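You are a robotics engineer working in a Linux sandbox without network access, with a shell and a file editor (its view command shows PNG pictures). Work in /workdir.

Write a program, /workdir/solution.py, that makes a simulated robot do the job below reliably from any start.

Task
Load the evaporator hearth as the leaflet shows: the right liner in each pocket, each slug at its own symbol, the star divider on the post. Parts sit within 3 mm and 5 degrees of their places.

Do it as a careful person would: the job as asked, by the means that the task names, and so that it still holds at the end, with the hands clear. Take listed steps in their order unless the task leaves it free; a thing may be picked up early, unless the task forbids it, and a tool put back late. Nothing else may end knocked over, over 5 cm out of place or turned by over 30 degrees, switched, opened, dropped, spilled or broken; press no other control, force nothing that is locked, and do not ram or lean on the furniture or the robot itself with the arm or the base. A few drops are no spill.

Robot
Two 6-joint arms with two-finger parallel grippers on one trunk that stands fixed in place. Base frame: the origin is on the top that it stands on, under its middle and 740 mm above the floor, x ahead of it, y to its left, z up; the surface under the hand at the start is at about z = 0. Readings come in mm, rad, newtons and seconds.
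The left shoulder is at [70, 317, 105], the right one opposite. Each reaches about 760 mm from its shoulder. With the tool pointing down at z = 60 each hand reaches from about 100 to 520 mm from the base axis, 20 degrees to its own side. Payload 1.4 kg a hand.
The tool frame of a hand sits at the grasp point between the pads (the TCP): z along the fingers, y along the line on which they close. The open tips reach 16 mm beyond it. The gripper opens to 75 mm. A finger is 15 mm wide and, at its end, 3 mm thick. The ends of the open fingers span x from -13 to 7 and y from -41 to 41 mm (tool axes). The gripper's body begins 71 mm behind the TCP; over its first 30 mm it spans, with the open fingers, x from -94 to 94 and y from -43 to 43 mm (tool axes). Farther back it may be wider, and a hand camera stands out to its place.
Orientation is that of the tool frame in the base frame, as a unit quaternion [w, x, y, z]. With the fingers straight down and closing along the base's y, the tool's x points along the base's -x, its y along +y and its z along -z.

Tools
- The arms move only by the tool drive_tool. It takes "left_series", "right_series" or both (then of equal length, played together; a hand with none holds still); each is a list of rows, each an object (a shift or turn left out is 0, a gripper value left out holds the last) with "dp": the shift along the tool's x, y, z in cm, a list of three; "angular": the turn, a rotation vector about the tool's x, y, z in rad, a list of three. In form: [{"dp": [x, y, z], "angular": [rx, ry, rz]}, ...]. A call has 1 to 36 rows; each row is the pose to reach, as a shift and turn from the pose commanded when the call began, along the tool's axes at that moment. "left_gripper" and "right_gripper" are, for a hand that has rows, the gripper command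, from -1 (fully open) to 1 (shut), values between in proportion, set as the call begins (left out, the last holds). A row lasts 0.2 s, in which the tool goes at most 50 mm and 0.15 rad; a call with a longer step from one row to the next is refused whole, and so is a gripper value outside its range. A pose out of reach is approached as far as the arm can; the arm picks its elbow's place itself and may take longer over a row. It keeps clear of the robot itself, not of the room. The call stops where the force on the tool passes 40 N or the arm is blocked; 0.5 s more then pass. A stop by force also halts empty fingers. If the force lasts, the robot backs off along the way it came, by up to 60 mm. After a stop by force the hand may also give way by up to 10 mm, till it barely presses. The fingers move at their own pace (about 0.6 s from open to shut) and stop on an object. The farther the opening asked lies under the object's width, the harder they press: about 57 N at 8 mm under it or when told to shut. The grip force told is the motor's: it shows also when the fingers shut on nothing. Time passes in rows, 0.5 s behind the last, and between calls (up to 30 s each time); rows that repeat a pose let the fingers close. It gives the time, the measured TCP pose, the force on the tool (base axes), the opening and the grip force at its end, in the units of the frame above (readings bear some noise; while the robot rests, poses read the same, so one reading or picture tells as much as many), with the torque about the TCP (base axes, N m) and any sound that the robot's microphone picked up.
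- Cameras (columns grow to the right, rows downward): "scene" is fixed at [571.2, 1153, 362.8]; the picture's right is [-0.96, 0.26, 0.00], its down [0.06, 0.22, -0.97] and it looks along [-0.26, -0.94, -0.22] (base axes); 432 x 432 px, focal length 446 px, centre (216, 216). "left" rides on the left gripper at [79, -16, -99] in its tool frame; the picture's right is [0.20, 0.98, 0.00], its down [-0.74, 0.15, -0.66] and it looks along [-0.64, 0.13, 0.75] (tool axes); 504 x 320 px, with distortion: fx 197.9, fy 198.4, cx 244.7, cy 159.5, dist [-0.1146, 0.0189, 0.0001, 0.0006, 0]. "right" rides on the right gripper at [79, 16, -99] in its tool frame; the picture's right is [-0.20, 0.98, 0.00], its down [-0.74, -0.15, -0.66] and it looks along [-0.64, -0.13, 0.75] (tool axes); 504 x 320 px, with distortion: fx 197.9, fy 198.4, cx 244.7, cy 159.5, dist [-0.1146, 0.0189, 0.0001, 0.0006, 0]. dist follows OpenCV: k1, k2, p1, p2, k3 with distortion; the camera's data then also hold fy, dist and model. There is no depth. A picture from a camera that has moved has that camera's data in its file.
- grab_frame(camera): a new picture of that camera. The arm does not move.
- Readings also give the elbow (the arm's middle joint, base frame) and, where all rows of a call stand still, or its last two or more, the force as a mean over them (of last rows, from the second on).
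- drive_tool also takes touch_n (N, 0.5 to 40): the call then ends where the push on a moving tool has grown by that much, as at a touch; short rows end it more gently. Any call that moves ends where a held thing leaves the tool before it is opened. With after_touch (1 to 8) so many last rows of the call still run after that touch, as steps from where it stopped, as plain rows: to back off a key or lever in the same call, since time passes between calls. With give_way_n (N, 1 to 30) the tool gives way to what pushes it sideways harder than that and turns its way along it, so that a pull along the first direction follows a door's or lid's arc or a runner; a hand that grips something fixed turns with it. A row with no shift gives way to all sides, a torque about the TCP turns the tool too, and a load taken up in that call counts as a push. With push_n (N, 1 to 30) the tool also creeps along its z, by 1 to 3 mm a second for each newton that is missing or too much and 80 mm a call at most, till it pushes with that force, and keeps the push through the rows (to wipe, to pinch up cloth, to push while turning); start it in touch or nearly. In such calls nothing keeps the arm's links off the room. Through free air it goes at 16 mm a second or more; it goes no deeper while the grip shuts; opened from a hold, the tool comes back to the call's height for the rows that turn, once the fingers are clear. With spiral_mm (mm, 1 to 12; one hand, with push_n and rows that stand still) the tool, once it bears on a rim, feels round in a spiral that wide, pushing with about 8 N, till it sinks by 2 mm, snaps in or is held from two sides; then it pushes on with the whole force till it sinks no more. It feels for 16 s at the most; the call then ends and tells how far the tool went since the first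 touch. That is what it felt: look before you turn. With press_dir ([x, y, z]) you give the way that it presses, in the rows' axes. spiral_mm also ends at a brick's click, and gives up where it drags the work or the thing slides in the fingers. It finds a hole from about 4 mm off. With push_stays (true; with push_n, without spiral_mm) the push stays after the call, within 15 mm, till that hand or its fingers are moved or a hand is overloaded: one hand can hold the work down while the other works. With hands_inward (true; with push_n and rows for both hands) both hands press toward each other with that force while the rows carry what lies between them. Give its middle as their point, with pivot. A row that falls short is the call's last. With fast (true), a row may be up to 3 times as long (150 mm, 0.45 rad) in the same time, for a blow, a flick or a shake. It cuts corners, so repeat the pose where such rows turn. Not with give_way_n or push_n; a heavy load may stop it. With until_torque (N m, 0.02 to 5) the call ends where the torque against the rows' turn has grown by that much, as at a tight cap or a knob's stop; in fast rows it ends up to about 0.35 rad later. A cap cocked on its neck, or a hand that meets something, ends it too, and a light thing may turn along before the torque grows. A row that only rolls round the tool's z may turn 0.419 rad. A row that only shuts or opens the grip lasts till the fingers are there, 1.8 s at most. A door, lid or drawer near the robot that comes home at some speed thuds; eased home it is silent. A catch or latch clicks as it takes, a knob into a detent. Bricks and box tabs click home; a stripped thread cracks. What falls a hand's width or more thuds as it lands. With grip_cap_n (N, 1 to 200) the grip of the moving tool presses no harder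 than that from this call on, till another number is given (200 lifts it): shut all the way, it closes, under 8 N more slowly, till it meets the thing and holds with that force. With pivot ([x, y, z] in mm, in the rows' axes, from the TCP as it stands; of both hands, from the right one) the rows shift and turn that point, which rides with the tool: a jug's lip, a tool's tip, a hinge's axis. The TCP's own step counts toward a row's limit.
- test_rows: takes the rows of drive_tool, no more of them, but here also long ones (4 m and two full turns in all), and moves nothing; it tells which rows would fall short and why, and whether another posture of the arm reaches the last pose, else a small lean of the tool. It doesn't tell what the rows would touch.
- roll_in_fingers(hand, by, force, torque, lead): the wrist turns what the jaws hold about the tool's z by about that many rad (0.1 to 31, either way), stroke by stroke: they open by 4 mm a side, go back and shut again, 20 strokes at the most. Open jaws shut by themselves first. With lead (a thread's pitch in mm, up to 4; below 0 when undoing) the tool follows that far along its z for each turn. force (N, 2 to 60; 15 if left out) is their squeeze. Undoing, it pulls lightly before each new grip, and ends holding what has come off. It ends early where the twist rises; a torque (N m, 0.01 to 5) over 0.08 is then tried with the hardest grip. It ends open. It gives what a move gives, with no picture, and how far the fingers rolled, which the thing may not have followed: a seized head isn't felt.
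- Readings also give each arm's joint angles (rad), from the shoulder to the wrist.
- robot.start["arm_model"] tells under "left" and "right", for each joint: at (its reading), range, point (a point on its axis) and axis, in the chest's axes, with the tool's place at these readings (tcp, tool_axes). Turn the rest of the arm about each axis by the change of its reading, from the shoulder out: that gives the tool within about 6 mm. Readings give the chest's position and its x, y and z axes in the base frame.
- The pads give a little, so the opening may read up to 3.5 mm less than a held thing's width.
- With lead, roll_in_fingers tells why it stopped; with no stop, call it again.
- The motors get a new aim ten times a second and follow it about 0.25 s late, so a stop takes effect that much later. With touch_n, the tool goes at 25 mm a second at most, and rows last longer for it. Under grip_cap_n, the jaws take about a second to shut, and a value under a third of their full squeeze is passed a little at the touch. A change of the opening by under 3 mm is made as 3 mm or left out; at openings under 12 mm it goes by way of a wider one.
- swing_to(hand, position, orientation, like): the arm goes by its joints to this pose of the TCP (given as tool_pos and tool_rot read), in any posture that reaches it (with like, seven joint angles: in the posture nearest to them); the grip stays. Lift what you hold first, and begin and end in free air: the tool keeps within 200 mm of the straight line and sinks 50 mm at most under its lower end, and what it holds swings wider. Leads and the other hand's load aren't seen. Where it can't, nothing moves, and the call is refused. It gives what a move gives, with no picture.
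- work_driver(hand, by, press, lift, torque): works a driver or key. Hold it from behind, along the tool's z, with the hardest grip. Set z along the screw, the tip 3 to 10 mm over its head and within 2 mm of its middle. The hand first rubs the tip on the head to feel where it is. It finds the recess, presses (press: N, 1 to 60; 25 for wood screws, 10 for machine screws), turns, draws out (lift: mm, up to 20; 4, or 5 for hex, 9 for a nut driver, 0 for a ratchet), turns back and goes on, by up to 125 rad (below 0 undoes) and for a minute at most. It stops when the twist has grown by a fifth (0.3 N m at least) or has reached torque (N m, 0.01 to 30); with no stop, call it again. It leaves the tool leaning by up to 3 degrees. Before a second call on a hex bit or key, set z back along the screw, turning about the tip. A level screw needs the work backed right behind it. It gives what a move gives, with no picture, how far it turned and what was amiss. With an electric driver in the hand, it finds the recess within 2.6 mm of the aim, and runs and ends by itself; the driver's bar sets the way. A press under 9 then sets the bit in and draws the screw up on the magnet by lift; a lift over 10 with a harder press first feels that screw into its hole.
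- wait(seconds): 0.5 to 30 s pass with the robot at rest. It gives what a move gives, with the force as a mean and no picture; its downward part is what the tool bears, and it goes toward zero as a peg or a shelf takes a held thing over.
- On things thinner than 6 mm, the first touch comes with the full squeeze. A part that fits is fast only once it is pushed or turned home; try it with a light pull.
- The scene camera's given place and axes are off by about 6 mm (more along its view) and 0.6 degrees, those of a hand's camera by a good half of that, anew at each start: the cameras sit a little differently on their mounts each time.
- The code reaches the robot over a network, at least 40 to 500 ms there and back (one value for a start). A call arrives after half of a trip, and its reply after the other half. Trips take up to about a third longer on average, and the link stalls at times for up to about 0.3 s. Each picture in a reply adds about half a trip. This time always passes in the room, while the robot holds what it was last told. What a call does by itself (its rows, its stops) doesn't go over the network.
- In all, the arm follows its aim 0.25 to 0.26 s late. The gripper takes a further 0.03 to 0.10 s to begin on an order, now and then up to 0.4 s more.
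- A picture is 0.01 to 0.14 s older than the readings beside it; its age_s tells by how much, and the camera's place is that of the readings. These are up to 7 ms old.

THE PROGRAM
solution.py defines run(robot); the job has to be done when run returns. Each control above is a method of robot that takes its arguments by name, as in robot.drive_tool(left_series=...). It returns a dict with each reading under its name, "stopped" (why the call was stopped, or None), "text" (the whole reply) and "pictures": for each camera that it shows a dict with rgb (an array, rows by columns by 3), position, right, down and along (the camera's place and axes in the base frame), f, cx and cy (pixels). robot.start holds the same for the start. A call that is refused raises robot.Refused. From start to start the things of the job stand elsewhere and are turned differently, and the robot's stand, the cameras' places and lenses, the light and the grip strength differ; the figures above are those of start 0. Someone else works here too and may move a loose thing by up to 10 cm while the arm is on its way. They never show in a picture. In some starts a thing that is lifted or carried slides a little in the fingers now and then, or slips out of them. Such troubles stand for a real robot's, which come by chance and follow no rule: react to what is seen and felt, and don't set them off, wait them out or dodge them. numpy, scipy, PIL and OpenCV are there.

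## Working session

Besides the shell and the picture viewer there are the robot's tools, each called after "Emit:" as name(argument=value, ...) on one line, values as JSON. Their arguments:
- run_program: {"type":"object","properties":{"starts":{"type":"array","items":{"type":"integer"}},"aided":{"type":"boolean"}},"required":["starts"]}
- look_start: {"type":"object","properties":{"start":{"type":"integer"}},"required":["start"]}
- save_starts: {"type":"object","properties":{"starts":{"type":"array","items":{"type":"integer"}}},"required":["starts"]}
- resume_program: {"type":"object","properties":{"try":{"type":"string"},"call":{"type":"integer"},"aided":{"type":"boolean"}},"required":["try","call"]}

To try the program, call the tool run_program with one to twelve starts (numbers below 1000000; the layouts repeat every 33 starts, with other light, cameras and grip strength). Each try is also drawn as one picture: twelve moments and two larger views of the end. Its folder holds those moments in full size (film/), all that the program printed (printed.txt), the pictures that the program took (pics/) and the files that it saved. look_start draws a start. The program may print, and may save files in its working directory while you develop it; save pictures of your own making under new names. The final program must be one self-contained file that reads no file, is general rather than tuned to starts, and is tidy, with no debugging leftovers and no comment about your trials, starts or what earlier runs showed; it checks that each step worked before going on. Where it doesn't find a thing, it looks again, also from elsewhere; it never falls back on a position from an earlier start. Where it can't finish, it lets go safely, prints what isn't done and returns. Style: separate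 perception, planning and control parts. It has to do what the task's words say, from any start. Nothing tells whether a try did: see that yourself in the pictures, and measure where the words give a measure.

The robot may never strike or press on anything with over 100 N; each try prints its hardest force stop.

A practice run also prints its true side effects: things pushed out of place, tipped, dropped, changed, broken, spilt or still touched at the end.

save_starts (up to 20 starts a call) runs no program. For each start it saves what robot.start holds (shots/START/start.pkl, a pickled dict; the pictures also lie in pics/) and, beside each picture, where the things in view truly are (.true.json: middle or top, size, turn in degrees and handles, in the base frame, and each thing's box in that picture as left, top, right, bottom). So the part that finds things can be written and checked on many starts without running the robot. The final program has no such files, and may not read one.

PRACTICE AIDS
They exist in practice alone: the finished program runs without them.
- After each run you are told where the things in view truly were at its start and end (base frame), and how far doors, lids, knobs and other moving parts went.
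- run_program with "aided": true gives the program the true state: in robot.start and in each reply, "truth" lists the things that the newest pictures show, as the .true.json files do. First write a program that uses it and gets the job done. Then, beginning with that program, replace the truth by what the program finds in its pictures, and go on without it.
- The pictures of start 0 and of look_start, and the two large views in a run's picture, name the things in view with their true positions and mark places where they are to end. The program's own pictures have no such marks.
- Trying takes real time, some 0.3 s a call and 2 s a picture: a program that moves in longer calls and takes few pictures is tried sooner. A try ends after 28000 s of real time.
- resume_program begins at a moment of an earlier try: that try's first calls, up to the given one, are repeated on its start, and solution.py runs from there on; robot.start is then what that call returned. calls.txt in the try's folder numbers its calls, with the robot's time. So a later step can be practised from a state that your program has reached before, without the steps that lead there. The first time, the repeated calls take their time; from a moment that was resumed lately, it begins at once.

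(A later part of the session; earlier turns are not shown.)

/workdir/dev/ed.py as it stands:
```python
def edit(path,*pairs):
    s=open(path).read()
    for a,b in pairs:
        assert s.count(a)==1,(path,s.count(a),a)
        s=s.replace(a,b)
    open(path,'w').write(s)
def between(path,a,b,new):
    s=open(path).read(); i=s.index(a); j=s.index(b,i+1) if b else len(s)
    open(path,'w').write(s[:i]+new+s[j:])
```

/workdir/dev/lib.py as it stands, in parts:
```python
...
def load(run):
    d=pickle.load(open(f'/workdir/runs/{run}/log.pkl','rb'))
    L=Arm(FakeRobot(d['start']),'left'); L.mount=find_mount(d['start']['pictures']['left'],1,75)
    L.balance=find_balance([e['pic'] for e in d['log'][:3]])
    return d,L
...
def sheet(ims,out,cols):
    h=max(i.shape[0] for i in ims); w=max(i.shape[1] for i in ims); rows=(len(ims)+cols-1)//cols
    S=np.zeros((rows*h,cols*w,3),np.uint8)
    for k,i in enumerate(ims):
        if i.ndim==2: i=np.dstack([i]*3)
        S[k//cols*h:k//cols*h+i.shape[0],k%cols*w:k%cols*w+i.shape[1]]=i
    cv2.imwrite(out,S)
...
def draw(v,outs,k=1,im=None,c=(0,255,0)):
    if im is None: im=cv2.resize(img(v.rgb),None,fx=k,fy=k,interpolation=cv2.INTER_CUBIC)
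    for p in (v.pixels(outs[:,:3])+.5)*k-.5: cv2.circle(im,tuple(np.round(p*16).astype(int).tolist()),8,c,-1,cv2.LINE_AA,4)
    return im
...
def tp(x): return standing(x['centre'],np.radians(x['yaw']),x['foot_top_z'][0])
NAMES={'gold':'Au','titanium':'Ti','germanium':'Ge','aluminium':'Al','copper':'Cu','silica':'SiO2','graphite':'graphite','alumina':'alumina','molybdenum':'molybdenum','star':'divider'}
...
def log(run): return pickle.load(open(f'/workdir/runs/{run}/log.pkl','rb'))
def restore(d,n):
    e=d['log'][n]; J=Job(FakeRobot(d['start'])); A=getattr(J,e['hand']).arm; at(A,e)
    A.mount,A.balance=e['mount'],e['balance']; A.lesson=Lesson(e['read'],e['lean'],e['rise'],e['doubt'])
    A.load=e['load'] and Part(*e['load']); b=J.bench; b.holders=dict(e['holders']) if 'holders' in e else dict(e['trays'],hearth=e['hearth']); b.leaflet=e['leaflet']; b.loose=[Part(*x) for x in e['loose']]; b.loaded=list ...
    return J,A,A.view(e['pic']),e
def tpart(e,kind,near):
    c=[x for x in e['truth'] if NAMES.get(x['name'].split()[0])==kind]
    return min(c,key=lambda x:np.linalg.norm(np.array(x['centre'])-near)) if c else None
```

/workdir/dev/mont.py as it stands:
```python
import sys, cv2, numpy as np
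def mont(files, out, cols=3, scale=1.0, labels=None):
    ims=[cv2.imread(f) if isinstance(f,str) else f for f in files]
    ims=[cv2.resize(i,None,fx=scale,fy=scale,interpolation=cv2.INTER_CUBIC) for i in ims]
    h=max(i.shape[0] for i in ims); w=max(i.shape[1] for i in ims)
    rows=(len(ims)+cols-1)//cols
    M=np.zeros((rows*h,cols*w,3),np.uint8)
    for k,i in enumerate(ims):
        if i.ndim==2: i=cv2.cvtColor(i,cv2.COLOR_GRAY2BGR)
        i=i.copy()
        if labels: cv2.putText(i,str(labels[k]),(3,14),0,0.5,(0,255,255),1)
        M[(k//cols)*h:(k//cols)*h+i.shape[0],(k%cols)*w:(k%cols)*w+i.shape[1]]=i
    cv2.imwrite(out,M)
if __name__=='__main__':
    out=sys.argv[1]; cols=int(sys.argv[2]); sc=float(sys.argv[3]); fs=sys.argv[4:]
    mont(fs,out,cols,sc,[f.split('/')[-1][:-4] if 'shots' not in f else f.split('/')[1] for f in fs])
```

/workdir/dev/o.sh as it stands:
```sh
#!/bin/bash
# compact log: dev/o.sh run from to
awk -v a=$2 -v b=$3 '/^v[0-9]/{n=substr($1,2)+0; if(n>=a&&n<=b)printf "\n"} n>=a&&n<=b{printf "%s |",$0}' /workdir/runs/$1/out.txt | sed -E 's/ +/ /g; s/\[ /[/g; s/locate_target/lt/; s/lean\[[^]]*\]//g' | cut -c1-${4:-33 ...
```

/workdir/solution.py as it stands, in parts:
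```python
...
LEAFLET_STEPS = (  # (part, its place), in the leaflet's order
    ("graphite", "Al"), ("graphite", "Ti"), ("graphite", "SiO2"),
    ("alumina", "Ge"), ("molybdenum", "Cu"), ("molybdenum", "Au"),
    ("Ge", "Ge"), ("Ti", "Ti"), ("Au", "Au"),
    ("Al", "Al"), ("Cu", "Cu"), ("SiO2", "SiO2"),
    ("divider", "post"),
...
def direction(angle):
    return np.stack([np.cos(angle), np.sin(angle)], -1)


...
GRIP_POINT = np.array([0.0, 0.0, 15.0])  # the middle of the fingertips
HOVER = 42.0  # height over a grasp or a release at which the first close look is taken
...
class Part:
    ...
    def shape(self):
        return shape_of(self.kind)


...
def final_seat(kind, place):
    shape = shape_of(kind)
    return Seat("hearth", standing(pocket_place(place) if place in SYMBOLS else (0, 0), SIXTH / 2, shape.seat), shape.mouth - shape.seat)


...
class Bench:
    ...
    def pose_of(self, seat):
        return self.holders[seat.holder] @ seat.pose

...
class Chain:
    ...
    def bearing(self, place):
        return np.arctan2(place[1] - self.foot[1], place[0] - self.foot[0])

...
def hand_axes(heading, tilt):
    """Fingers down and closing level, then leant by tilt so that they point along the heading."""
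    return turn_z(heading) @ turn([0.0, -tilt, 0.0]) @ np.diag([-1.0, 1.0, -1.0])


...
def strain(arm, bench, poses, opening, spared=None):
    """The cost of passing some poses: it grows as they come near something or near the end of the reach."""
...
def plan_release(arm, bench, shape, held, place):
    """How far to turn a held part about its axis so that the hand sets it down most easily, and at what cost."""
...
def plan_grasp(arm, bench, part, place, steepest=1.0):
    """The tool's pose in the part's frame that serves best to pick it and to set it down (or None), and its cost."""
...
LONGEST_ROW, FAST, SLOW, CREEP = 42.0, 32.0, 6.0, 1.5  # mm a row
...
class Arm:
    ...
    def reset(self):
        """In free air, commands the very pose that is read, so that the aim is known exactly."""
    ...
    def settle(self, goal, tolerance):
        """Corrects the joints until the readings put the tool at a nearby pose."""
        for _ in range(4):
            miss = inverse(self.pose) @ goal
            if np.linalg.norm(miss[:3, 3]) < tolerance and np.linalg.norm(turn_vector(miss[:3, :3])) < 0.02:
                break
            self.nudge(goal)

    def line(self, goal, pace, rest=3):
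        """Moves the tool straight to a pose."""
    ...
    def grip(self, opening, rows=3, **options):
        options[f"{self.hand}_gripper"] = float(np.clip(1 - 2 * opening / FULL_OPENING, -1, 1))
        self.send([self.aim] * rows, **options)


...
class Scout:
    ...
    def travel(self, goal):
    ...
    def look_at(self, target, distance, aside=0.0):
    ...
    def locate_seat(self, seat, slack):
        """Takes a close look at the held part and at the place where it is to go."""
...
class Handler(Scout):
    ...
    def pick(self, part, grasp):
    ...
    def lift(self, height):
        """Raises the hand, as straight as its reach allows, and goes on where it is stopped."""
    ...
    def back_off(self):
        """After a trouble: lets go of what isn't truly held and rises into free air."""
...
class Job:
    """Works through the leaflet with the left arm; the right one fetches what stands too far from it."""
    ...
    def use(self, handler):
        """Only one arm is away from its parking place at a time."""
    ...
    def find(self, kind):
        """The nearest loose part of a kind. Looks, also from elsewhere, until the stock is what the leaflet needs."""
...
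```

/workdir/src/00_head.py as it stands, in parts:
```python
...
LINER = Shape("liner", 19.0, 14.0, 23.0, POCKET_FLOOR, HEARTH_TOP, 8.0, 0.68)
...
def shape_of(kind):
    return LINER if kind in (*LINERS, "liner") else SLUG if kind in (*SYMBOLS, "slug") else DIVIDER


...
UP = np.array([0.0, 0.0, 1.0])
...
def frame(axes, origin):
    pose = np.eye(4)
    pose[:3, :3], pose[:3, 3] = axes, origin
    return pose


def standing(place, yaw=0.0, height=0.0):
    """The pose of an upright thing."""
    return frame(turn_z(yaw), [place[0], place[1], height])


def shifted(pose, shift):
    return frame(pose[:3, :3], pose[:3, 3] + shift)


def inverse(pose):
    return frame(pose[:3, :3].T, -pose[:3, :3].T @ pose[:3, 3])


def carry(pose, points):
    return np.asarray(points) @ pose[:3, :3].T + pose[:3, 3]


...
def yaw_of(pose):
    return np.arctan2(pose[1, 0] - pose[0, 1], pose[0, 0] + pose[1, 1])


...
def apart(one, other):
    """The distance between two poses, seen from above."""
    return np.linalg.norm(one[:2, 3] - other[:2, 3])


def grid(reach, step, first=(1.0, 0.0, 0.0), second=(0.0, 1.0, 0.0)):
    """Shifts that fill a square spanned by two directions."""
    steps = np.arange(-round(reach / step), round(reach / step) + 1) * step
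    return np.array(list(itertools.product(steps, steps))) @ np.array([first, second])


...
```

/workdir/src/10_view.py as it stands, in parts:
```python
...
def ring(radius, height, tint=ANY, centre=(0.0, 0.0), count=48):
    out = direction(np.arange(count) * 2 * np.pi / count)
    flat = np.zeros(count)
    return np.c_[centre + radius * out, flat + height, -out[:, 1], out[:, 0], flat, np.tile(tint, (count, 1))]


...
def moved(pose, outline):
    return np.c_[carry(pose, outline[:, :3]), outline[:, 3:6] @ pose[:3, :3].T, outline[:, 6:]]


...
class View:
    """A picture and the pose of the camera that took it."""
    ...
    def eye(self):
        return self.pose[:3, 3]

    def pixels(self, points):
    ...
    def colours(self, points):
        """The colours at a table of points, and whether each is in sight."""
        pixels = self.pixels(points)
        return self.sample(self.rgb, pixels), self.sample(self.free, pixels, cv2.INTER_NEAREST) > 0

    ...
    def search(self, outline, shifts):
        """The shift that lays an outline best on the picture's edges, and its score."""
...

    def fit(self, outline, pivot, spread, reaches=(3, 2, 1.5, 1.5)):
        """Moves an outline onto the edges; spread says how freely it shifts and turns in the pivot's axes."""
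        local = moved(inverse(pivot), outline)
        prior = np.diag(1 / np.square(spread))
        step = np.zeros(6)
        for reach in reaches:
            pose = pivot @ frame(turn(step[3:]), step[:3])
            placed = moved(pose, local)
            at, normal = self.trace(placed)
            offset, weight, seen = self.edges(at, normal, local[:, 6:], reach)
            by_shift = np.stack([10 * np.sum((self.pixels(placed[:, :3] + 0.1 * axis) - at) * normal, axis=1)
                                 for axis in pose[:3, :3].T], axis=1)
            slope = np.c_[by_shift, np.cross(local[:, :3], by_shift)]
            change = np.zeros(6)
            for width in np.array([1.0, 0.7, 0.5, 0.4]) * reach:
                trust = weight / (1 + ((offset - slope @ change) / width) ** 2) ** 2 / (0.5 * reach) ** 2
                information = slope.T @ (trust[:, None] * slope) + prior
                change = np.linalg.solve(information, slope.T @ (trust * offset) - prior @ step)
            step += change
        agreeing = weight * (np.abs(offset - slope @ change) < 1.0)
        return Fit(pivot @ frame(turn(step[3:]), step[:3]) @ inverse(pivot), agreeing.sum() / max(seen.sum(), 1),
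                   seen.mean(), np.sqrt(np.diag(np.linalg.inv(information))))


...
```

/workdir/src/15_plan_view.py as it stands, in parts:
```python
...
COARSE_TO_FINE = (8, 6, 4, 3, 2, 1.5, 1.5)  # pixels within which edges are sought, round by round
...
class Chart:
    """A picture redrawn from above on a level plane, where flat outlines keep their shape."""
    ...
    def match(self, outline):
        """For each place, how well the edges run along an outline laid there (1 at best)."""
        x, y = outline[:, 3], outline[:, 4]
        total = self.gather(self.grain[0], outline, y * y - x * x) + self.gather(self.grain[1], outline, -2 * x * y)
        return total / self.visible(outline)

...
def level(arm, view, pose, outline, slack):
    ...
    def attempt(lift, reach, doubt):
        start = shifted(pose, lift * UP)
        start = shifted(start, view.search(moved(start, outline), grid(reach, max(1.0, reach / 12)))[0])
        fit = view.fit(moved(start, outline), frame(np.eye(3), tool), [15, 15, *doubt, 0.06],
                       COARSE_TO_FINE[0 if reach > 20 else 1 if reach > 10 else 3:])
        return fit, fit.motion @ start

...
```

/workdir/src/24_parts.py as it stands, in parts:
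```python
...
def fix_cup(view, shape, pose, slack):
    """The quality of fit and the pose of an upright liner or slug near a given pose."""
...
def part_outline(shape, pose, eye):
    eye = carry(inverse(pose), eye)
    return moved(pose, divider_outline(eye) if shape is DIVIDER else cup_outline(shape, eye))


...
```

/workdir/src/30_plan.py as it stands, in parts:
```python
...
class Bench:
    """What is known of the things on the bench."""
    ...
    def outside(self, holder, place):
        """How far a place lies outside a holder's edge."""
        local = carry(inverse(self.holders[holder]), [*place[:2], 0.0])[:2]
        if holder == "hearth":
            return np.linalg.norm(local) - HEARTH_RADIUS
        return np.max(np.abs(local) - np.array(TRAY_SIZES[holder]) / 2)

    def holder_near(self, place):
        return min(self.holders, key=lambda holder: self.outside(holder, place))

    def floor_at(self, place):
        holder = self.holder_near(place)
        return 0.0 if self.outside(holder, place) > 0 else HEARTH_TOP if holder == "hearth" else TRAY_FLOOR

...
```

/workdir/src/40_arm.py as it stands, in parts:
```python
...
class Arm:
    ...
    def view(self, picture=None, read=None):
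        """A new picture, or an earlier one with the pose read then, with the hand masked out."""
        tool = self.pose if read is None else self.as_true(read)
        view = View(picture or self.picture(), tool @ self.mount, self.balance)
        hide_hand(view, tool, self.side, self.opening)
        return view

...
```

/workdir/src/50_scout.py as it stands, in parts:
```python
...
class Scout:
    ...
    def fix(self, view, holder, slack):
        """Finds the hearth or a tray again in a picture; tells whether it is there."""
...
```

View /workdir/view/a.png

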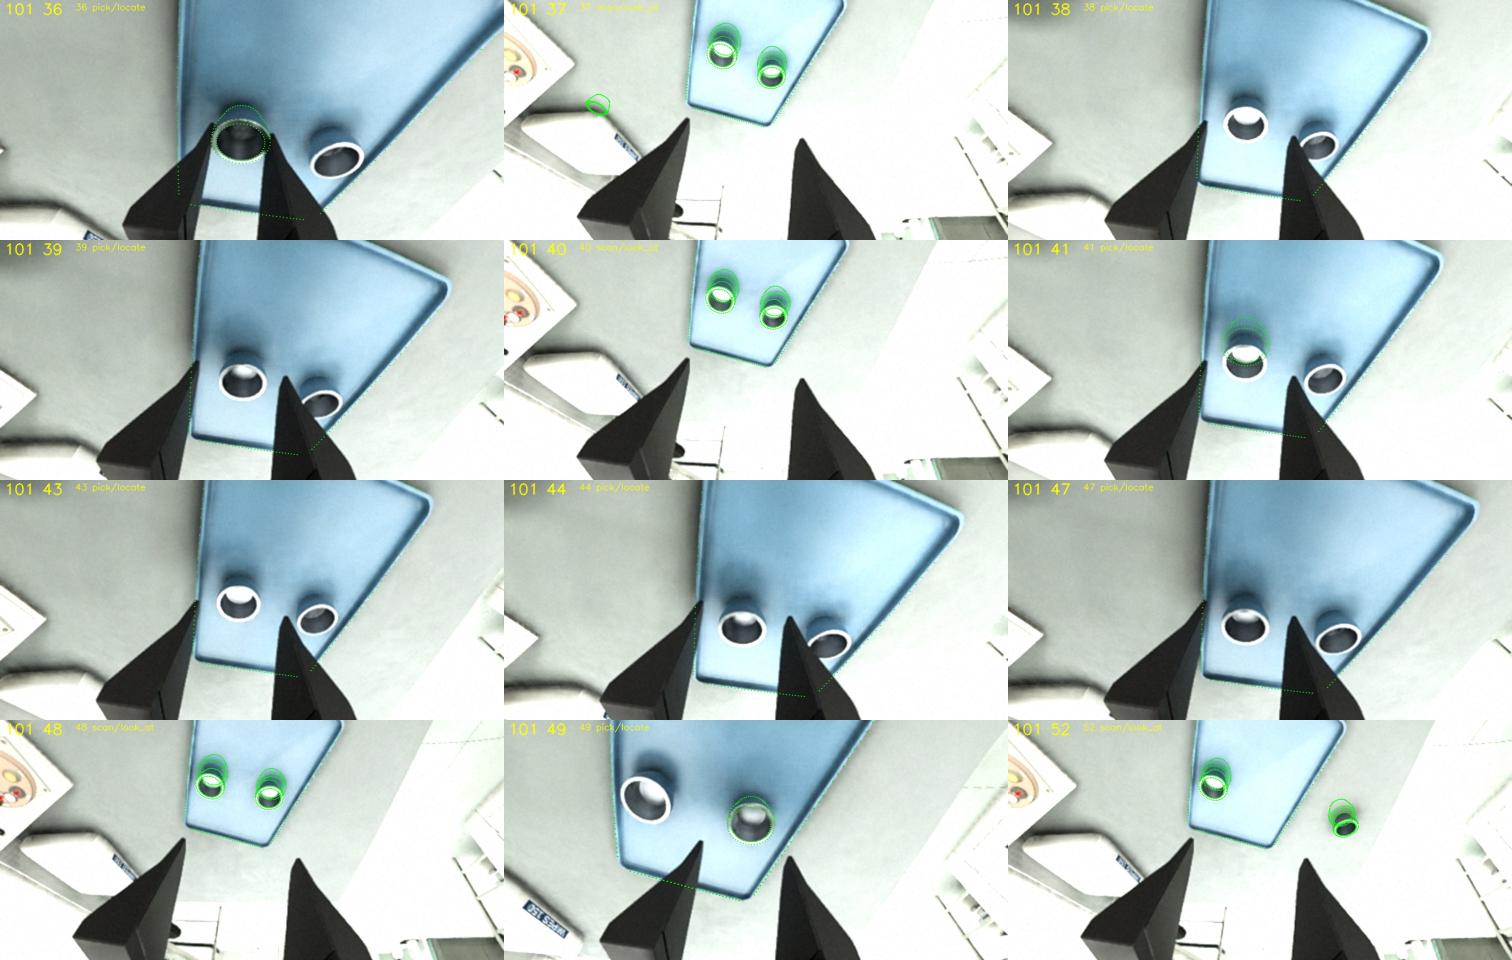

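```bash
cd /workdir && cat > /tmp/t.py <<'EOF'
exec(open('/workdir/dev/lib.py').read())
d=log('017_start101')
for n in (36,37,38,39,40,41,42,44,45,47,48,52,61,62,63):
    e=d['log'][n]; print(n,[(x['centre'],x['foot_top_z']) for x in e['truth'] if 'molyb' in x['name'] and x['centre'][2]<40])
for r,ns in (('017_start104',(8,9,10,11)),('017_start105',(8,9,10,11)),('016_start52',(1,2,3))):
    d=log(r)
    for n in ns:
        e=d['log'][n]; print(r,n,e['tag'],[(x['centre'][:2]) for x in e['truth'] if 'graph' in x['name'] and x['centre'][2]<40])
EOF
python3 /tmp/t.py; dev/o.sh 017_start104 10 11; dev/o.sh 017_start105 10 11;  dev/o.sh 017_start105 1 1
```

```text
36 [([461.0, 435.0, 16.0], [4.0, 27.0]), ([438.0, 501.0, 16.0], [4.0, 27.0])]
37 [([454.0, 431.0, 16.0], [4.0, 27.0]), ([438.0, 501.0, 16.0], [4.0, 27.0])]
38 [([454.0, 431.0, 16.0], [4.0, 27.0]), ([438.0, 501.0, 16.0], [4.0, 27.0])]
39 [([454.0, 431.0, 16.0], [4.0, 27.0]), ([438.0, 501.0, 16.0], [4.0, 27.0])]
40 [([462.0, 430.0, 16.0], [4.0, 27.0]), ([438.0, 501.0, 16.0], [4.0, 27.0])]
41 [([462.0, 430.0, 16.0], [4.0, 27.0]), ([438.0, 501.0, 16.0], [4.0, 27.0])]
42 [([462.0, 430.0, 16.0], [4.0, 27.0]), ([438.0, 501.0, 16.0], [4.0, 27.0])]
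44 [([462.0, 430.0, 16.0], [4.0, 27.0]), ([438.0, 501.0, 16.0], [4.0, 27.0])]
45 [([468.0, 428.0, 16.0], [4.0, 27.0]), ([439.0, 501.0, 16.0], [4.0, 27.0])]
47 [([468.0, 428.0, 16.0], [4.0, 27.0]), ([439.0, 501.0, 16.0], [4.0, 27.0])]
48 [([475.0, 428.0, 16.0], [4.0, 27.0]), ([439.0, 501.0, 16.0], [4.0, 27.0])]
52 [([475.0, 428.0, 16.0], [4.0, 27.0]), ([403.0, 627.0, 12.0], [0.0, 23.0])]
61 [([403.0, 627.0, 12.0], [0.0, 23.0])]
62 [([403.0, 627.0, 12.0], [0.0, 23.0])]
63 [([402.0, 628.0, 12.0], [0.0, 23.0])]
017_start104 8 load/place [[597.0, 411.0], [621.0, 345.0]]
017_start104 9 run/load [[597.0, 411.0], [621.0, 345.0]]
017_start104 10 pick/locate [[577.0, 367.0], [621.0, 345.0]]
017_start104 11 scan/look_at [[577.0, 367.0], [621.0, 345.0]]
017_start105 8 load/place [[181.0, 537.0], [250.0, 550.0]]
017_start105 9 run/load [[181.0, 537.0], [250.0, 550.0]]
017_start105 10 pick/locate [[202.0, 515.0], [250.0, 550.0]]
017_start105 11 scan/look_at [[202.0, 515.0], [250.0, 550.0]]
016_start52 1 scan/look_at [[241.0, 613.0], [317.0, 476.0], [310.0, 616.0]]
016_start52 2 pick/locate [[241.0, 613.0], [295.0, 497.0], [310.0, 616.0]]
016_start52 3 scan/look_at [[241.0, 613.0], [295.0, 497.0], [310.0, 616.0]]

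v10 t87 pick/locate [591.5 408.6 66. ] tilt 28 roll 0 open 58.4 F [-12.1 -1.4 -2.7] | level q0.78 s0.48 d[-3.8 -7.8]  rise 1.6 | cup 0.21 [-3.7 -9.6] | TROUBLE the graphite isn't where it was | TROUBLE the left arm can't reach along a straight line | TROUBLE the left arm can't reach along a straight line | TROUBLE the left arm c
v11 t99 scan/look_at [475.2 340.9 184.2] tilt 23 roll -0 open 75.0 F [6.3 1.6 2.6] | level q0.70 s0.77 d[3.3 4.3]  rise 5.2 | stock [('alumina', 467, 361), ('graphite', 578, 363), ('molybdenum', 556, 317), ('graphite', 622, 340), ('molybdenum', 533, 383)] | plan_grasp [2.5s] |


v10 t84 pick/locate [177.5 539. 76.9] tilt 6 roll -0 open 58.1 F [-0.6 -2.2 2. ] | level q0.83 s0.55 d[0.6 9.6]  rise -3.6 | cup 0.22 [-2.3 5.1] | TROUBLE the graphite isn't where it was |
v11 t93 scan/look_at [205.7 460.1 200.5] tilt 12 roll -0 open 75.1 F [-0.4 0.6 -3.6] | level q0.82 s0.76 d[3.5 -7.8]  rise -2.6 | stock [('graphite', 253, 554), ('alumina', 212, 404), ('graphite', 206, 519), ('molybdenum', 198, 472), ('molybdenum', 267, 486)] |


v1 t41 scan/look_at [204.5 452.9 195.9] tilt 11 roll -1 open 75.1 F [-1. -2.5 -4.3] | level q0.81 s0.82 d[0.8 5. ]  rise -2.5 | stock [('alumina', 210, 405), ('graphite', 250, 556), ('graphite', 279, 419), ('graphite', 181, 542), ('molybdenum', 196, 474), ('molybdenum', 265, 488)] |
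```

```bash
cd /workdir && cat > /tmp/t.py <<'EOF'
exec(open('/workdir/dev/lib.py').read())
d=log('017_start101'); ims=[]
for n in (37,40,45,52):
    J,A,v,e=restore(d,n); b=J.bench; J.left.fix(v,'liner',35.)
    ch=Chart(v,b.holders['liner'][:2,3],27,220,1.5); sc=ch.match(ring(19,0,count=96)); pk=(sc==cv2.dilate(sc,np.ones((15,15))))&(sc>.25)
    print(n,[(p[:2].round(0),round(float(s),2),round(fix_cup(v,LINER,standing(p,0,4),8.)[0],2)) for p,s in zip(ch.places[pk],sc[pk])])
    t=tpart(e,'molybdenum',np.array([450,430,16])); q,P_=fix_cup(v,LINER,standing(t['centre'],0,4),4.); print('  true',q,P_[:2,3])
    for o in (None,part_outline(LINER,P_,v.eye)):
        im=draw(v,o if o is not None else ring(1,900),6); c=(v.pixels(carry(P_,12*UP))*6).astype(int); ims.append(im[c[1]-170:c[1]+170,c[0]-170:c[0]+170])
sheet(ims,'/workdir/view/a.png',4)
EOF
python3 /tmp/t.py
```

```text
37 [(array([671., 289.]), 0.35, np.float64(0.32)), (array([436., 424.]), 0.69, np.float64(0.61)), (array([457., 433.]), 0.88, np.float64(0.51)), (array([532., 434.]), 0.3, np.float64(0.26)), (array([547., 440.]), 0.28, np.float64(0.25)), (array([422., 493.]), 0.71, np.float64(0.59)), (array([383., 496.]), 0.3, np.float64(0.17)), (array([442., 505.]), 0.85, np.float64(0.63)), (array([508., 535.]), 0.34, np.float64(0.26))]
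  true 0.5075722974767641 [454.01 431.52]
40 [(array([672., 283.]), 0.32, np.float64(0.3)), (array([441., 426.]), 0.72, np.float64(0.6)), (array([465., 432.]), 0.91, np.float64(0.56)), (array([534., 439.]), 0.31, np.float64(0.25)), (array([351., 487.]), 0.25, np.float64(0.21)), (array([423., 490.]), 0.71, np.float64(0.58)), (array([382., 498.]), 0.32, np.float64(0.17)), (array([442., 505.]), 0.9, np.float64(0.63)), (array([475., 526.]), 0.25, np.float64(0.19)), (array([504., 537.]), 0.34, np.float64(0.27))]
  true 0.555911336606695 [462.43 431.03]
45 [(array([671., 283.]), 0.27, np.float64(0.32)), (array([415., 399.]), 0.27, np.float64(0.22)), (array([446., 423.]), 0.71, np.float64(0.62)), (array([470., 430.]), 0.92, np.float64(0.56)), (array([533., 441.]), 0.31, np.float64(0.26)), (array([349., 486.]), 0.26, np.float64(0.21)), (array([422., 490.]), 0.71, np.float64(0.57)), (array([380., 496.]), 0.33, np.float64(0.17)), (array([442., 505.]), 0.91, np.float64(0.64)), (array([475., 526.]), 0.27, np.float64(0.18)), (array([505., 535.]), 0.34, np.float64(0.26))]
  true 0.5630408648350768 [467.98 429.62]
52 [(array([414., 402.]), 0.31, np.float64(0.19)), (array([453., 421.]), 0.7, np.float64(0.59)), (array([476., 424.]), 0.91, np.float64(0.6)), (array([531., 436.]), 0.37, np.float64(0.26)), (array([504., 534.]), 0.37, np.float64(0.26)), (array([422., 555.]), 0.26, np.float64(0.21)), (array([393., 598.]), 0.55, np.float64(0.45)), (array([410., 624.]), 0.8, np.float64(0.75))]
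  true 0.6026609874784137 [475.52 425.56]
```

View /workdir/view/a.png

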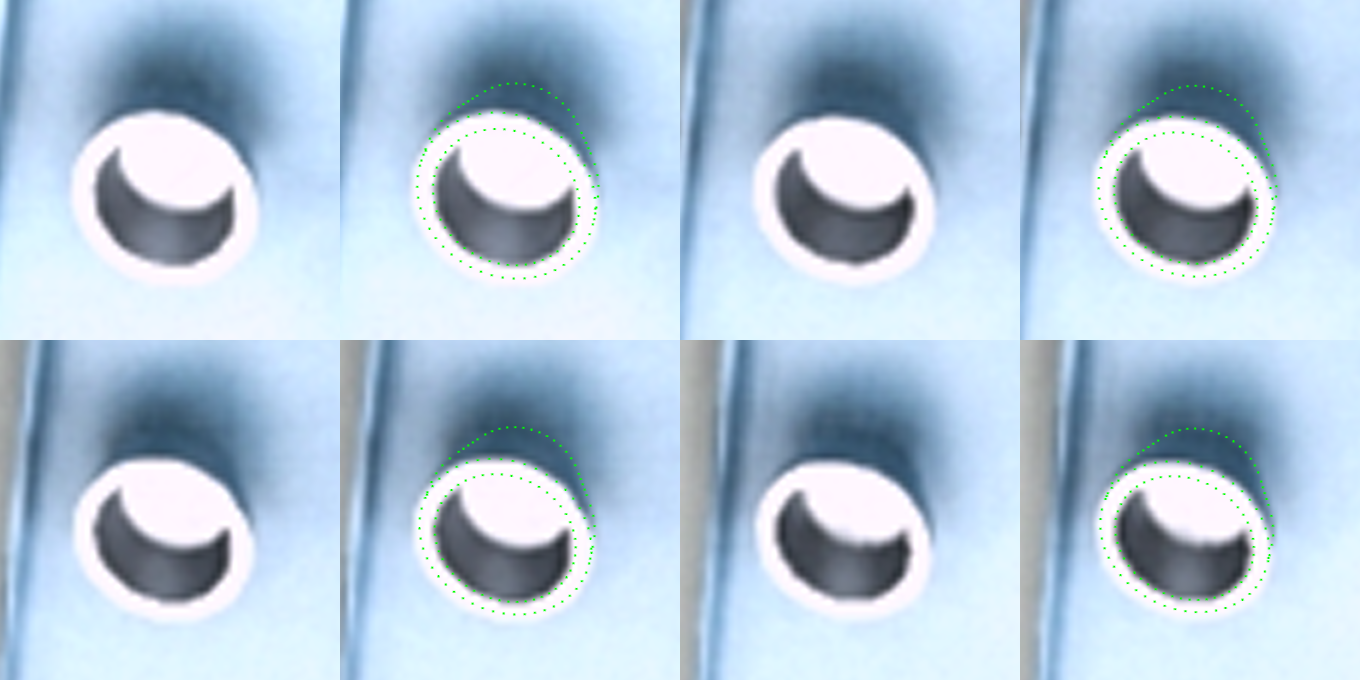

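```bash
cd /workdir && cat > /tmp/e.py <<'EOF'
import sys; sys.path.insert(0,'dev')
from ed import *
edit('src/10_view.py',('''    def fit(self, outline, pivot, spread, reaches=(3, 2, 1.5, 1.5)):
        """Moves an outline onto the edges; spread says how freely it shifts and turns in the pivot's axes."""
''','''    def fit(self, outline, pivot, spread, reaches=(3, 2, 1.5, 1.5), shift=(0.0, 0.0, 0.0)):
        """Moves an outline onto the edges, from a first shift on; spread says how freely, in the pivot's axes."""
'''),('''        step = np.zeros(6)
        for reach in reaches:''','''        step = np.r_[shift, 0.0, 0.0, 0.0]
        for reach in reaches:'''))
edit('src/15_plan_view.py',('''        start = shifted(pose, lift * UP)
        start = shifted(start, view.search(moved(start, outline), grid(reach, max(1.0, reach / 12)))[0])
        fit = view.fit(moved(start, outline), frame(np.eye(3), tool), [15, 15, *doubt, 0.06],
                       COARSE_TO_FINE[0 if reach > 20 else 1 if reach > 10 else 3:])
''','''        shift, _ = view.search(moved(shifted(pose, lift * UP), outline), grid(reach, max(1.0, reach / 12)))
        start = shifted(pose, shift)
        fit = view.fit(moved(start, outline), frame(np.eye(3), tool), [15, 15, *doubt, 0.06],
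                       COARSE_TO_FINE[0 if reach > 20 else 1 if reach > 10 else 3:], lift * UP)
'''))
EOF
python3 /tmp/e.py
cat > dev/ds.py <<'EOF'
# dataset of scans with true cups in the believed frame
exec(open('/workdir/dev/lib.py').read())
import os
def scans(prefixes,tags=('scan/look_at',)):
    for run in sorted(sum((glob.glob(f'/workdir/runs/{a}*/log.pkl') for a in prefixes),[])):
        run=run.split('/')[-2]; d=log(run); TT={}
        for e in d['log']:
            for x in e['truth'] or []:
                if x['name'].endswith('tray'): TT[x['name'].split()[0]]=tp(x)
        for n,e in enumerate(d['log']):
            if e['tag'] not in tags or 'holders' not in e or not e['truth']: continue
            J,A,v,_=restore(d,n); b=J.bench
            c=v.eye+ (A.pose[:3,:3]@np.array([-.27,.05,.96]))*260 if 'scan' in e['tag'] else A.pose[:3,3]
            h=b.holder_near(c)
            if h=='hearth' or h not in TT or b.outside(h,c)>20 or not getattr(J,e['hand']).fix(v,h,35.): continue
            T=TT[h]@standing((0,0),np.pi*round(yaw_of(inverse(TT[h])@b.holders[h])/np.pi)); M=b.holders[h]@inverse(T)
            cups=[(NAMES[x['name'].split()[0]],M@tp(x)) for x in e['truth'] if x['name'].endswith(h) and x['centre'][2]<30]
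            if cups: yield run,n,shape_of(h),v,b,cups
if __name__=='__main__':
    S=[(r,n,s.name,v.__dict__,b.holders,c) for r,n,s,v,b,c in scans(sys.argv[1:])]; pickle.dump(S,open('/tmp/scans.pkl','wb')); print(len(S))
EOF
time python3 dev/ds.py 014 015 016 017
cat > /tmp/t.py <<'EOF'
exec(open('/workdir/dev/lib.py').read())
S=pickle.load(open('/tmp/scans.pkl','rb')); T={}
for r,n,s,vd,H,cups in S:
    v=View.__new__(View); v.__dict__=vd; b=Bench(H); sh=shape_of(s)
    ch=Chart(v,H[s][:2,3],4+sh.height,220,1.5); sc=ch.match(ring(sh.radius,0,count=96)); pk=(sc==cv2.dilate(sc,np.ones((15,15))))&(sc>.33)
    for p,s0 in zip(ch.places[pk],sc[pk]):
        q,pose=fix_cup(v,sh,standing(p,0,min(4,b.floor_at(p))),8.)
        if b.outside('hearth',pose[:3,3])<40: continue
        col,seen=v.colours(carry(pose,ring(17.3 if sh is LINER else 12.,sh.height)[None,:,:3])); col=col[seen]
        if len(col)<10: continue
        m=np.median(col,0); dev=np.mean(np.linalg.norm(col-m,axis=1))/(np.linalg.norm(m)+.3)
        k=[c[0] for c in cups if apart(c[1],pose)<5]
        if k or q>.35: T.setdefault(k[0] if k else 'false '+s,[]).append((q,s0,dev))
for k,x in sorted(T.items()):
    x=np.array(x); print(k,len(x),*(np.percentile(x[:,i],[0,10,50,90,100]) for i in range(3)))
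EOF
python3 /tmp/t.py
```

```text
35
Al 14 [0.58 0.62 0.73 0.81 0.84] [0.96 0.98 0.98 0.98 0.99] [0.   0.   0.01 0.01 0.02]
Au 14 [0.75 0.76 0.79 0.81 0.82] [0.91 0.92 0.95 0.96 0.96] [0.02 0.02 0.03 0.05 0.07]
Cu 14 [0.74 0.75 0.79 0.81 0.82] [0.85 0.91 0.95 0.96 0.96] [0.01 0.01 0.01 0.03 0.13]
Ge 13 [0.72 0.72 0.76 0.8  0.82] [0.77 0.79 0.82 0.86 0.97] [0.02 0.02 0.03 0.05 0.06]
SiO2 14 [0.67 0.71 0.74 0.77 0.78] [0.97 0.98 0.98 0.98 0.99] [0.   0.01 0.01 0.01 0.01]
Ti 13 [0.57 0.6  0.67 0.7  0.73] [0.78 0.81 0.84 0.86 0.88] [0.01 0.01 0.02 0.02 0.02]
alumina 14 [0.76 0.78 0.83 0.86 0.87] [0.81 0.84 0.92 0.96 0.97] [0.   0.01 0.01 0.02 0.02]
false liner 110 [0.35 0.36 0.42 0.57 0.63] [0.34 0.38 0.55 0.7  0.72] [0.04 0.07 0.15 0.24 0.5 ]
false slug 68 [0.35 0.36 0.38 0.44 0.56] [0.33 0.37 0.43 0.57 0.81] [0.02 0.06 0.12 0.21 0.34]
graphite 40 [0.68 0.72 0.78 0.82 0.83] [0.7  0.76 0.82 0.9  0.96] [0.03 0.04 0.07 0.13 0.14]
molybdenum 41 [0.51 0.58 0.65 0.73 0.76] [0.8  0.88 0.94 0.97 0.98] [0.   0.01 0.03 0.06 0.08]
real	0m4.827s
user	0m4.071s
sys	0m0.783s
```

```bash
cd /workdir && cat > dev/e6.py <<'EOF'


def _tip(J, kind, place, k):
    """lay a cup on its side in its tray, or drop it tumbling"""
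    L = J.left; arm = L.arm; b = J.bench
    part = min((p for p in b.loose if p.kind == kind), key=lambda p: np.linalg.norm(p.pose[:2, 3] - arm.chain.foot))
    sh = part.shape; P0 = part.pose.copy(); br = arm.chain.bearing(P0[:3, 3]); opts = []
    for t0, t1 in ((-0.35, 0.85), (0.75, -0.45), (-0.1, 1.1), (0.2, 1.35)):
        for roll in ((0, .5, -.5), (.9, .6, .3, 0), (-.9, -.6, -.3, 0))[k % 3]:
            a0, a1 = hand_axes(br + roll, t0), hand_axes(br + roll, t1); g = carry(P0, [0, 0, sh.height - 9])
            p0 = frame(a0, g - a0 @ GRIP_POINT); p1 = frame(a1, g - a1 @ GRIP_POINT + (12 + 110 * max(0, t1 - .8) + 25 * (k % 2)) * UP)
            if strain(arm, b, [p0, shifted(p0, 42 * UP), p1, shifted(p1, 30 * UP)], 50, part) < 9: opts.append((p0, p1))
    if not opts: b.loose.remove(part); return
    p0, p1 = opts[min(len(opts) - 1, 3 * (k // 3))]
    L.pick(part, inverse(P0) @ p0)
    arm.line(shifted(p1, 25 * UP), 20); arm.line(p1, SLOW); arm.load = None; arm.grip(60); L.lift(110)


def _cock(J, kind, place, k):
    L = J.left; arm = L.arm; b = J.bench; seat = final_seat(kind, place)
    part = J.find(kind); L.pick(part, plan_grasp(arm, b, part, b.pose_of(seat), .6)[0])
    yaw, _ = plan_release(arm, b, part.shape, arm.load.pose, b.pose_of(seat))
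    goal = lambda h: b.pose_of(seat) @ standing((0, 0), yaw, h) @ inverse(arm.load.pose)
    L.travel(goal(HOVER)); L.locate_seat(seat, 20.); arm.line(goal(seat.depth + 8), SLOW); L.locate_seat(seat, 6.)
    rng = np.random.default_rng(int(arm.reply['time'] * 10))
    off = np.r_[(6, 8, 7, 9.5, 11, 13)[k] * direction(rng.uniform(0, 6.3)), 0]
    arm.settle(shifted(goal(seat.depth + 2), off), 1.0)
    arm.load = None; arm.grip(2 * part.shape.radius + 10); L.lift(arm.pose[2, 3] + 35); b.loaded.append((kind, place)); arm.view()


def _dev(self):
    for h in (self.left, self.right): h.arm.reset()
    L = self.use(self.left); b = self.bench
    for name, mode, steps in (("liner", MODE[0], LEAFLET_STEPS[:6]), ("slug", MODE[1], LEAFLET_STEPS[6:12])):
        self.find(steps[0][0])
        for k, step in enumerate(steps):
            try: self.load(*step) if mode == "g" else (_tip if mode == "t" else _cock)(self, *step, k)
            except Trouble: L.back_off()
        for dist, aside in ((290, 0), (230, .6), (200, -.6), (170, 0)) if mode != "g" else ():
            h = name if mode == "t" else "hearth"
            L.fix(L.look_at(carry(b.holders[h], (20 if mode == "t" else 60) * UP), dist, aside), h, 30.)
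Job.run = _dev
EOF
(cat src/*.py dev/e6.py; echo 'MODE="ct"'; cat dev/trace.py) > solution.py
```

```text
(no output)
```

Emit:
run_program(starts=[39,2], aided=true)

```text
start 39: the program ran to its end; ended at 440 s after 222 calls; force stops 0; side effects: none; picture: runs/018_start39/film.png
truly, at the start (base frame, mm): molybdenum liner middle [262.0, 481.0, 16.0], turned -80.0 degrees; gold slug middle [164.0, -36.0, 16.0], turned -75.0 degrees; graphite liner middle [181.0, 537.0, 16.0], turned -80.0 degrees; titanium slug middle [114.0, 36.0, 16.0], turned -111.0 degrees; alumina liner middle [206.0, 400.0, 16.0], turned -80.0 degrees; graphite liner middle [274.0, 412.0, 16.0], turned -80.0 degrees; aluminium slug middle [103.0, -25.0, 16.0], turned -102.0 degrees; molybdenum liner middle [193.0, 468.0, 16.0], turned -80.0 degrees; copper slug middle [124.0, 97.0, 16.0], turned -120.0 degrees; graphite liner middle [250.0, 550.0, 16.0], turned -80.0 degrees; silica slug middle [175.0, 25.0, 16.0], turned -84.0 degrees; star divider middle [385.0, -154.0, 23.0], turned 14.0 degrees; leaflet middle [542.0, 243.0, 133.0], turned -86.0 degrees; liner tray middle [228.0, 475.0, 6.0], turned -80.0 degrees; slug tray middle [144.0, 31.0, 6.0], turned -100.0 degrees; glove box middle [565.0, -650.0, 35.0], turned -86.0 degrees
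truly, at the end (base frame, mm): molybdenum liner middle [218.0, 250.0, 53.0], turned -117.0 degrees; gold slug middle [164.0, -30.0, 18.0], turned -44.0 degrees; graphite liner middle [244.0, 206.0, 59.0], turned -176.0 degrees; titanium slug middle [110.0, 45.0, 18.0], turned -132.0 degrees; alumina liner middle [297.0, 205.0, 59.0], turned -98.0 degrees; germanium slug middle [185.0, 87.0, 16.0], turned -93.0 degrees; graphite liner middle [322.0, 250.0, 53.0], turned -119.0 degrees; aluminium slug middle [99.0, -12.0, 18.0], turned -135.0 degrees; molybdenum liner middle [296.0, 296.0, 59.0], turned -141.0 degrees; copper slug middle [105.0, 103.0, 18.0], turned -117.0 degrees; graphite liner middle [244.0, 296.0, 59.0], turned -111.0 degrees; silica slug middle [174.0, 39.0, 18.0], turned -117.0 degrees; star divider middle [385.0, -154.0, 23.0], turned 14.0 degrees; slug tray middle [144.0, 31.0, 6.0], turned -100.0 degrees; leaflet middle [542.0, 243.0, 133.0], turned -86.0 degrees

start 2: the program ran to its end; ended at 351 s after 204 calls; force stops 0; side effects: none; picture: runs/018_start2/film.png
truly, at the start (base frame, mm): molybdenum liner middle [461.0, 435.0, 16.0], turned -161.0 degrees; gold slug middle [159.0, 54.0, 16.0], turned -88.0 degrees; graphite liner middle [504.0, 524.0, 16.0], turned -161.0 degrees; titanium slug middle [126.0, 135.0, 16.0], turned -124.0 degrees; alumina liner middle [372.0, 479.0, 16.0], turned -161.0 degrees; germanium slug middle [207.0, 168.0, 16.0], turned -106.0 degrees; graphite liner middle [395.0, 413.0, 16.0], turned -161.0 degrees; aluminium slug middle [102.0, 78.0, 16.0], turned -115.0 degrees; molybdenum liner middle [438.0, 501.0, 16.0], turned -161.0 degrees; copper slug middle [150.0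, 193.0, 16.0], turned -133.0 degrees; graphite liner middle [527.0, 458.0, 16.0], turned -161.0 degrees; silica slug middle [183.0, 111.0, 16.0], turned -97.0 degrees; star divider middle [230.0, -98.0, 23.0], turned -127.0 degrees; liner tray middle [450.0, 468.0, 6.0], turned -161.0 degrees; leaflet middle [572.0, 18.0, 133.0], turned -126.0 degrees
truly, at the end (base frame, mm): molybdenum liner middle [415.0, 224.0, 68.0], turned 168.0 degrees; gold slug middle [159.0, 54.0, 16.0], turned -88.0 degrees; graphite liner middle [382.0, 248.0, 59.0], turned 170.0 degrees; titanium slug middle [126.0, 135.0, 16.0], turned -124.0 degrees; alumina liner middle [354.0, 148.0, 53.0], turned 131.0 degrees; germanium slug middle [206.0, 165.0, 18.0], turned -142.0 degrees; graphite liner middle [405.0, 162.0, 59.0], turned 149.0 degrees; aluminium slug middle [102.0, 78.0, 16.0], turned -115.0 degrees; molybdenum liner middle [317.0, 235.0, 68.0], turned 152.0 degrees; copper slug middle [150.0, 193.0, 16.0], turned -133.0 degrees; graphite liner middle [317.0, 185.0, 59.0], turned 155.0 degrees; silica slug middle [183.0, 111.0, 16.0], turned -97.0 degrees; star divider middle [230.0, -98.0, 23.0], turned -127.0 degrees; slug tray middle [154.0, 123.0, 6.0], turned -113.0 degrees; glove box middle [-60.0, -647.0, 35.0], turned -131.0 degrees; liner tray middle [450.0, 468.0, 6.0], turned -161.0 degrees
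Traceback (most recent call last):
  File "solution.py", line 1260, in send
    self.call("drive_tool", **{f"{self.hand}_series": rows}, **options)
    ~~~~~~~~~^^^^^^^^^^^^^^^^^^^^^^^^^^^^^^^^^^^^^^^^^^^^^^^^^^^^^^^^^^
  File "solution.py", line 1788, in call
    try: _call(self, control, **k)
         ~~~~~^^^^^^^^^^^^^^^^^^^^
  File "solution.py", line 1238, in call
    raise Trouble(f"the {self.hand} arm stopped short: {self.reply['stopped'] or 'out of reach'}")
<run_path>.Trouble: the left arm stopped short: out of reach
```

```bash
cd /workdir && (cat src/*.py dev/e6.py; echo 'MODE="gc"'; cat dev/trace.py) > solution.py
```

```text
(no output)
```

Emit:
run_program(starts=[3,55], aided=true)

```text
start 3: the program ran to its end; ended at 507 s after 301 calls; force stops 0; side effects: none; picture: runs/019_start3/film.png
truly, at the start (base frame, mm): molybdenum liner middle [474.0, 395.0, 16.0], turned -123.0 degrees; gold slug middle [208.0, -33.0, 16.0], turned -105.0 degrees; graphite liner middle [454.0, 492.0, 16.0], turned -123.0 degrees; titanium slug middle [201.0, 54.0, 16.0], turned -141.0 degrees; alumina liner middle [377.0, 375.0, 16.0], turned -123.0 degrees; germanium slug middle [288.0, 61.0, 16.0], turned -123.0 degrees; graphite liner middle [435.0, 336.0, 16.0], turned -123.0 degrees; aluminium slug middle [161.0, 7.0, 16.0], turned -132.0 degrees; molybdenum liner middle [415.0, 433.0, 16.0], turned -123.0 degrees; copper slug middle [241.0, 101.0, 16.0], turned -150.0 degrees; graphite liner middle [512.0, 453.0, 16.0], turned -123.0 degrees; silica slug middle [248.0, 14.0, 16.0], turned -114.0 degrees; star divider middle [296.0, -181.0, 23.0], turned 65.0 degrees; liner tray middle [444.0, 414.0, 6.0], turned -123.0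 degrees; slug tray middle [224.0, 34.0, 6.0], turned -130.0 degrees; leaflet middle [598.0, 27.0, 133.0], turned -122.0 degrees
truly, at the end (base frame, mm): molybdenum liner middle [331.0, 235.0, 53.0], turned -160.0 degrees; gold slug middle [331.0, 235.0, 57.0], turned -49.0 degrees; graphite liner middle [318.0, 185.0, 53.0], turned -165.0 degrees; titanium slug middle [318.0, 185.0, 57.0], turned -96.0 degrees; alumina liner middle [354.0, 148.0, 53.0], turned -159.0 degrees; germanium slug middle [354.0, 147.0, 57.0], turned -99.0 degrees; graphite liner middle [404.0, 161.0, 53.0], turned -156.0 degrees; aluminium slug middle [404.0, 161.0, 57.0], turned -72.0 degrees; molybdenum liner middle [418.0, 212.0, 53.0], turned -157.0 degrees; copper slug middle [418.0, 212.0, 57.0], turned -140.0 degrees; graphite liner middle [381.0, 248.0, 53.0], turned -165.0 degrees; silica slug middle [381.0, 247.0, 57.0], turned -117.0 degrees; star divider middle [296.0, -181.0, 23.0], turned 65.0 degrees; glove box middle [-60.0, -647.0, 35.0], turned -131.0 degrees; leaflet middle [598.0, 27.0, 133.0], turned -122.0 degrees; liner tray middle [444.0, 414.0, 6.0], turned -123.0 degrees

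start 55: the program ran to its end; ended at 471 s after 305 calls; force stops 0; side effects: none; picture: runs/019_start55/film.png
truly, at the start (base frame, mm): molybdenum liner middle [547.0, 401.0, 16.0], turned -127.0 degrees; gold slug middle [127.0, 35.0, 16.0], turned -121.0 degrees; graphite liner middle [534.0, 499.0, 16.0], turned -127.0 degrees; titanium slug middle [144.0, 121.0, 16.0], turned -157.0 degrees; alumina liner middle [449.0, 388.0, 16.0], turned -127.0 degrees; germanium slug middle [230.0, 105.0, 16.0], turned -139.0 degrees; graphite liner middle [505.0, 346.0, 16.0], turned -127.0 degrees; aluminium slug middle [92.0, 86.0, 16.0], turned -148.0 degrees; molybdenum liner middle [492.0, 444.0, 16.0], turned -127.0 degrees; copper slug middle [195.0, 156.0, 16.0], turned -166.0 degrees; graphite liner middle [590.0, 457.0, 16.0], turned -127.0 degrees; silica slug middle [178.0, 70.0, 16.0], turned -130.0 degrees; star divider middle [250.0, -84.0, 23.0], turned -135.0 degrees; liner tray middle [520.0, 423.0, 6.0], turned -127.0 degrees; slug tray middle [161.0, 95.0, 6.0], turned -146.0 degrees; leaflet middle [617.0, 35.0, 133.0], turned -135.0 degrees
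truly, at the end (base frame, mm): molybdenum liner middle [331.0, 234.0, 53.0], turned -157.0 degrees; gold slug middle [331.0, 234.0, 57.0], turned -94.0 degrees; graphite liner middle [317.0, 185.0, 53.0], turned -161.0 degrees; titanium slug middle [317.0, 185.0, 57.0], turned -113.0 degrees; alumina liner middle [354.0, 148.0, 53.0], turned -171.0 degrees; germanium slug middle [355.0, 148.0, 57.0], turned -123.0 degrees; graphite liner middle [404.0, 161.0, 53.0], turned -155.0 degrees; aluminium slug middle [405.0, 162.0, 57.0], turned -161.0 degrees; molybdenum liner middle [418.0, 211.0, 53.0], turned -159.0 degrees; copper slug middle [418.0, 211.0, 68.0], turned -106.0 degrees; graphite liner middle [381.0, 248.0, 53.0], turned -156.0 degrees; silica slug middle [394.0, 250.0, 76.0], turned -82.0 degrees; star divider middle [250.0, -84.0, 23.0], turned -135.0 degrees; glove box middle [-60.0, -647.0, 35.0], turned -131.0 degrees; leaflet middle [617.0, 35.0, 133.0], turned -135.0 degrees; slug tray middle [161.0, 95.0, 6.0], turned -146.0 degrees
```

```bash
cd /workdir && (cat src/*.py dev/e6.py; echo 'MODE="tt"'; cat dev/trace.py) > solution.py
```

```text
(no output)
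```

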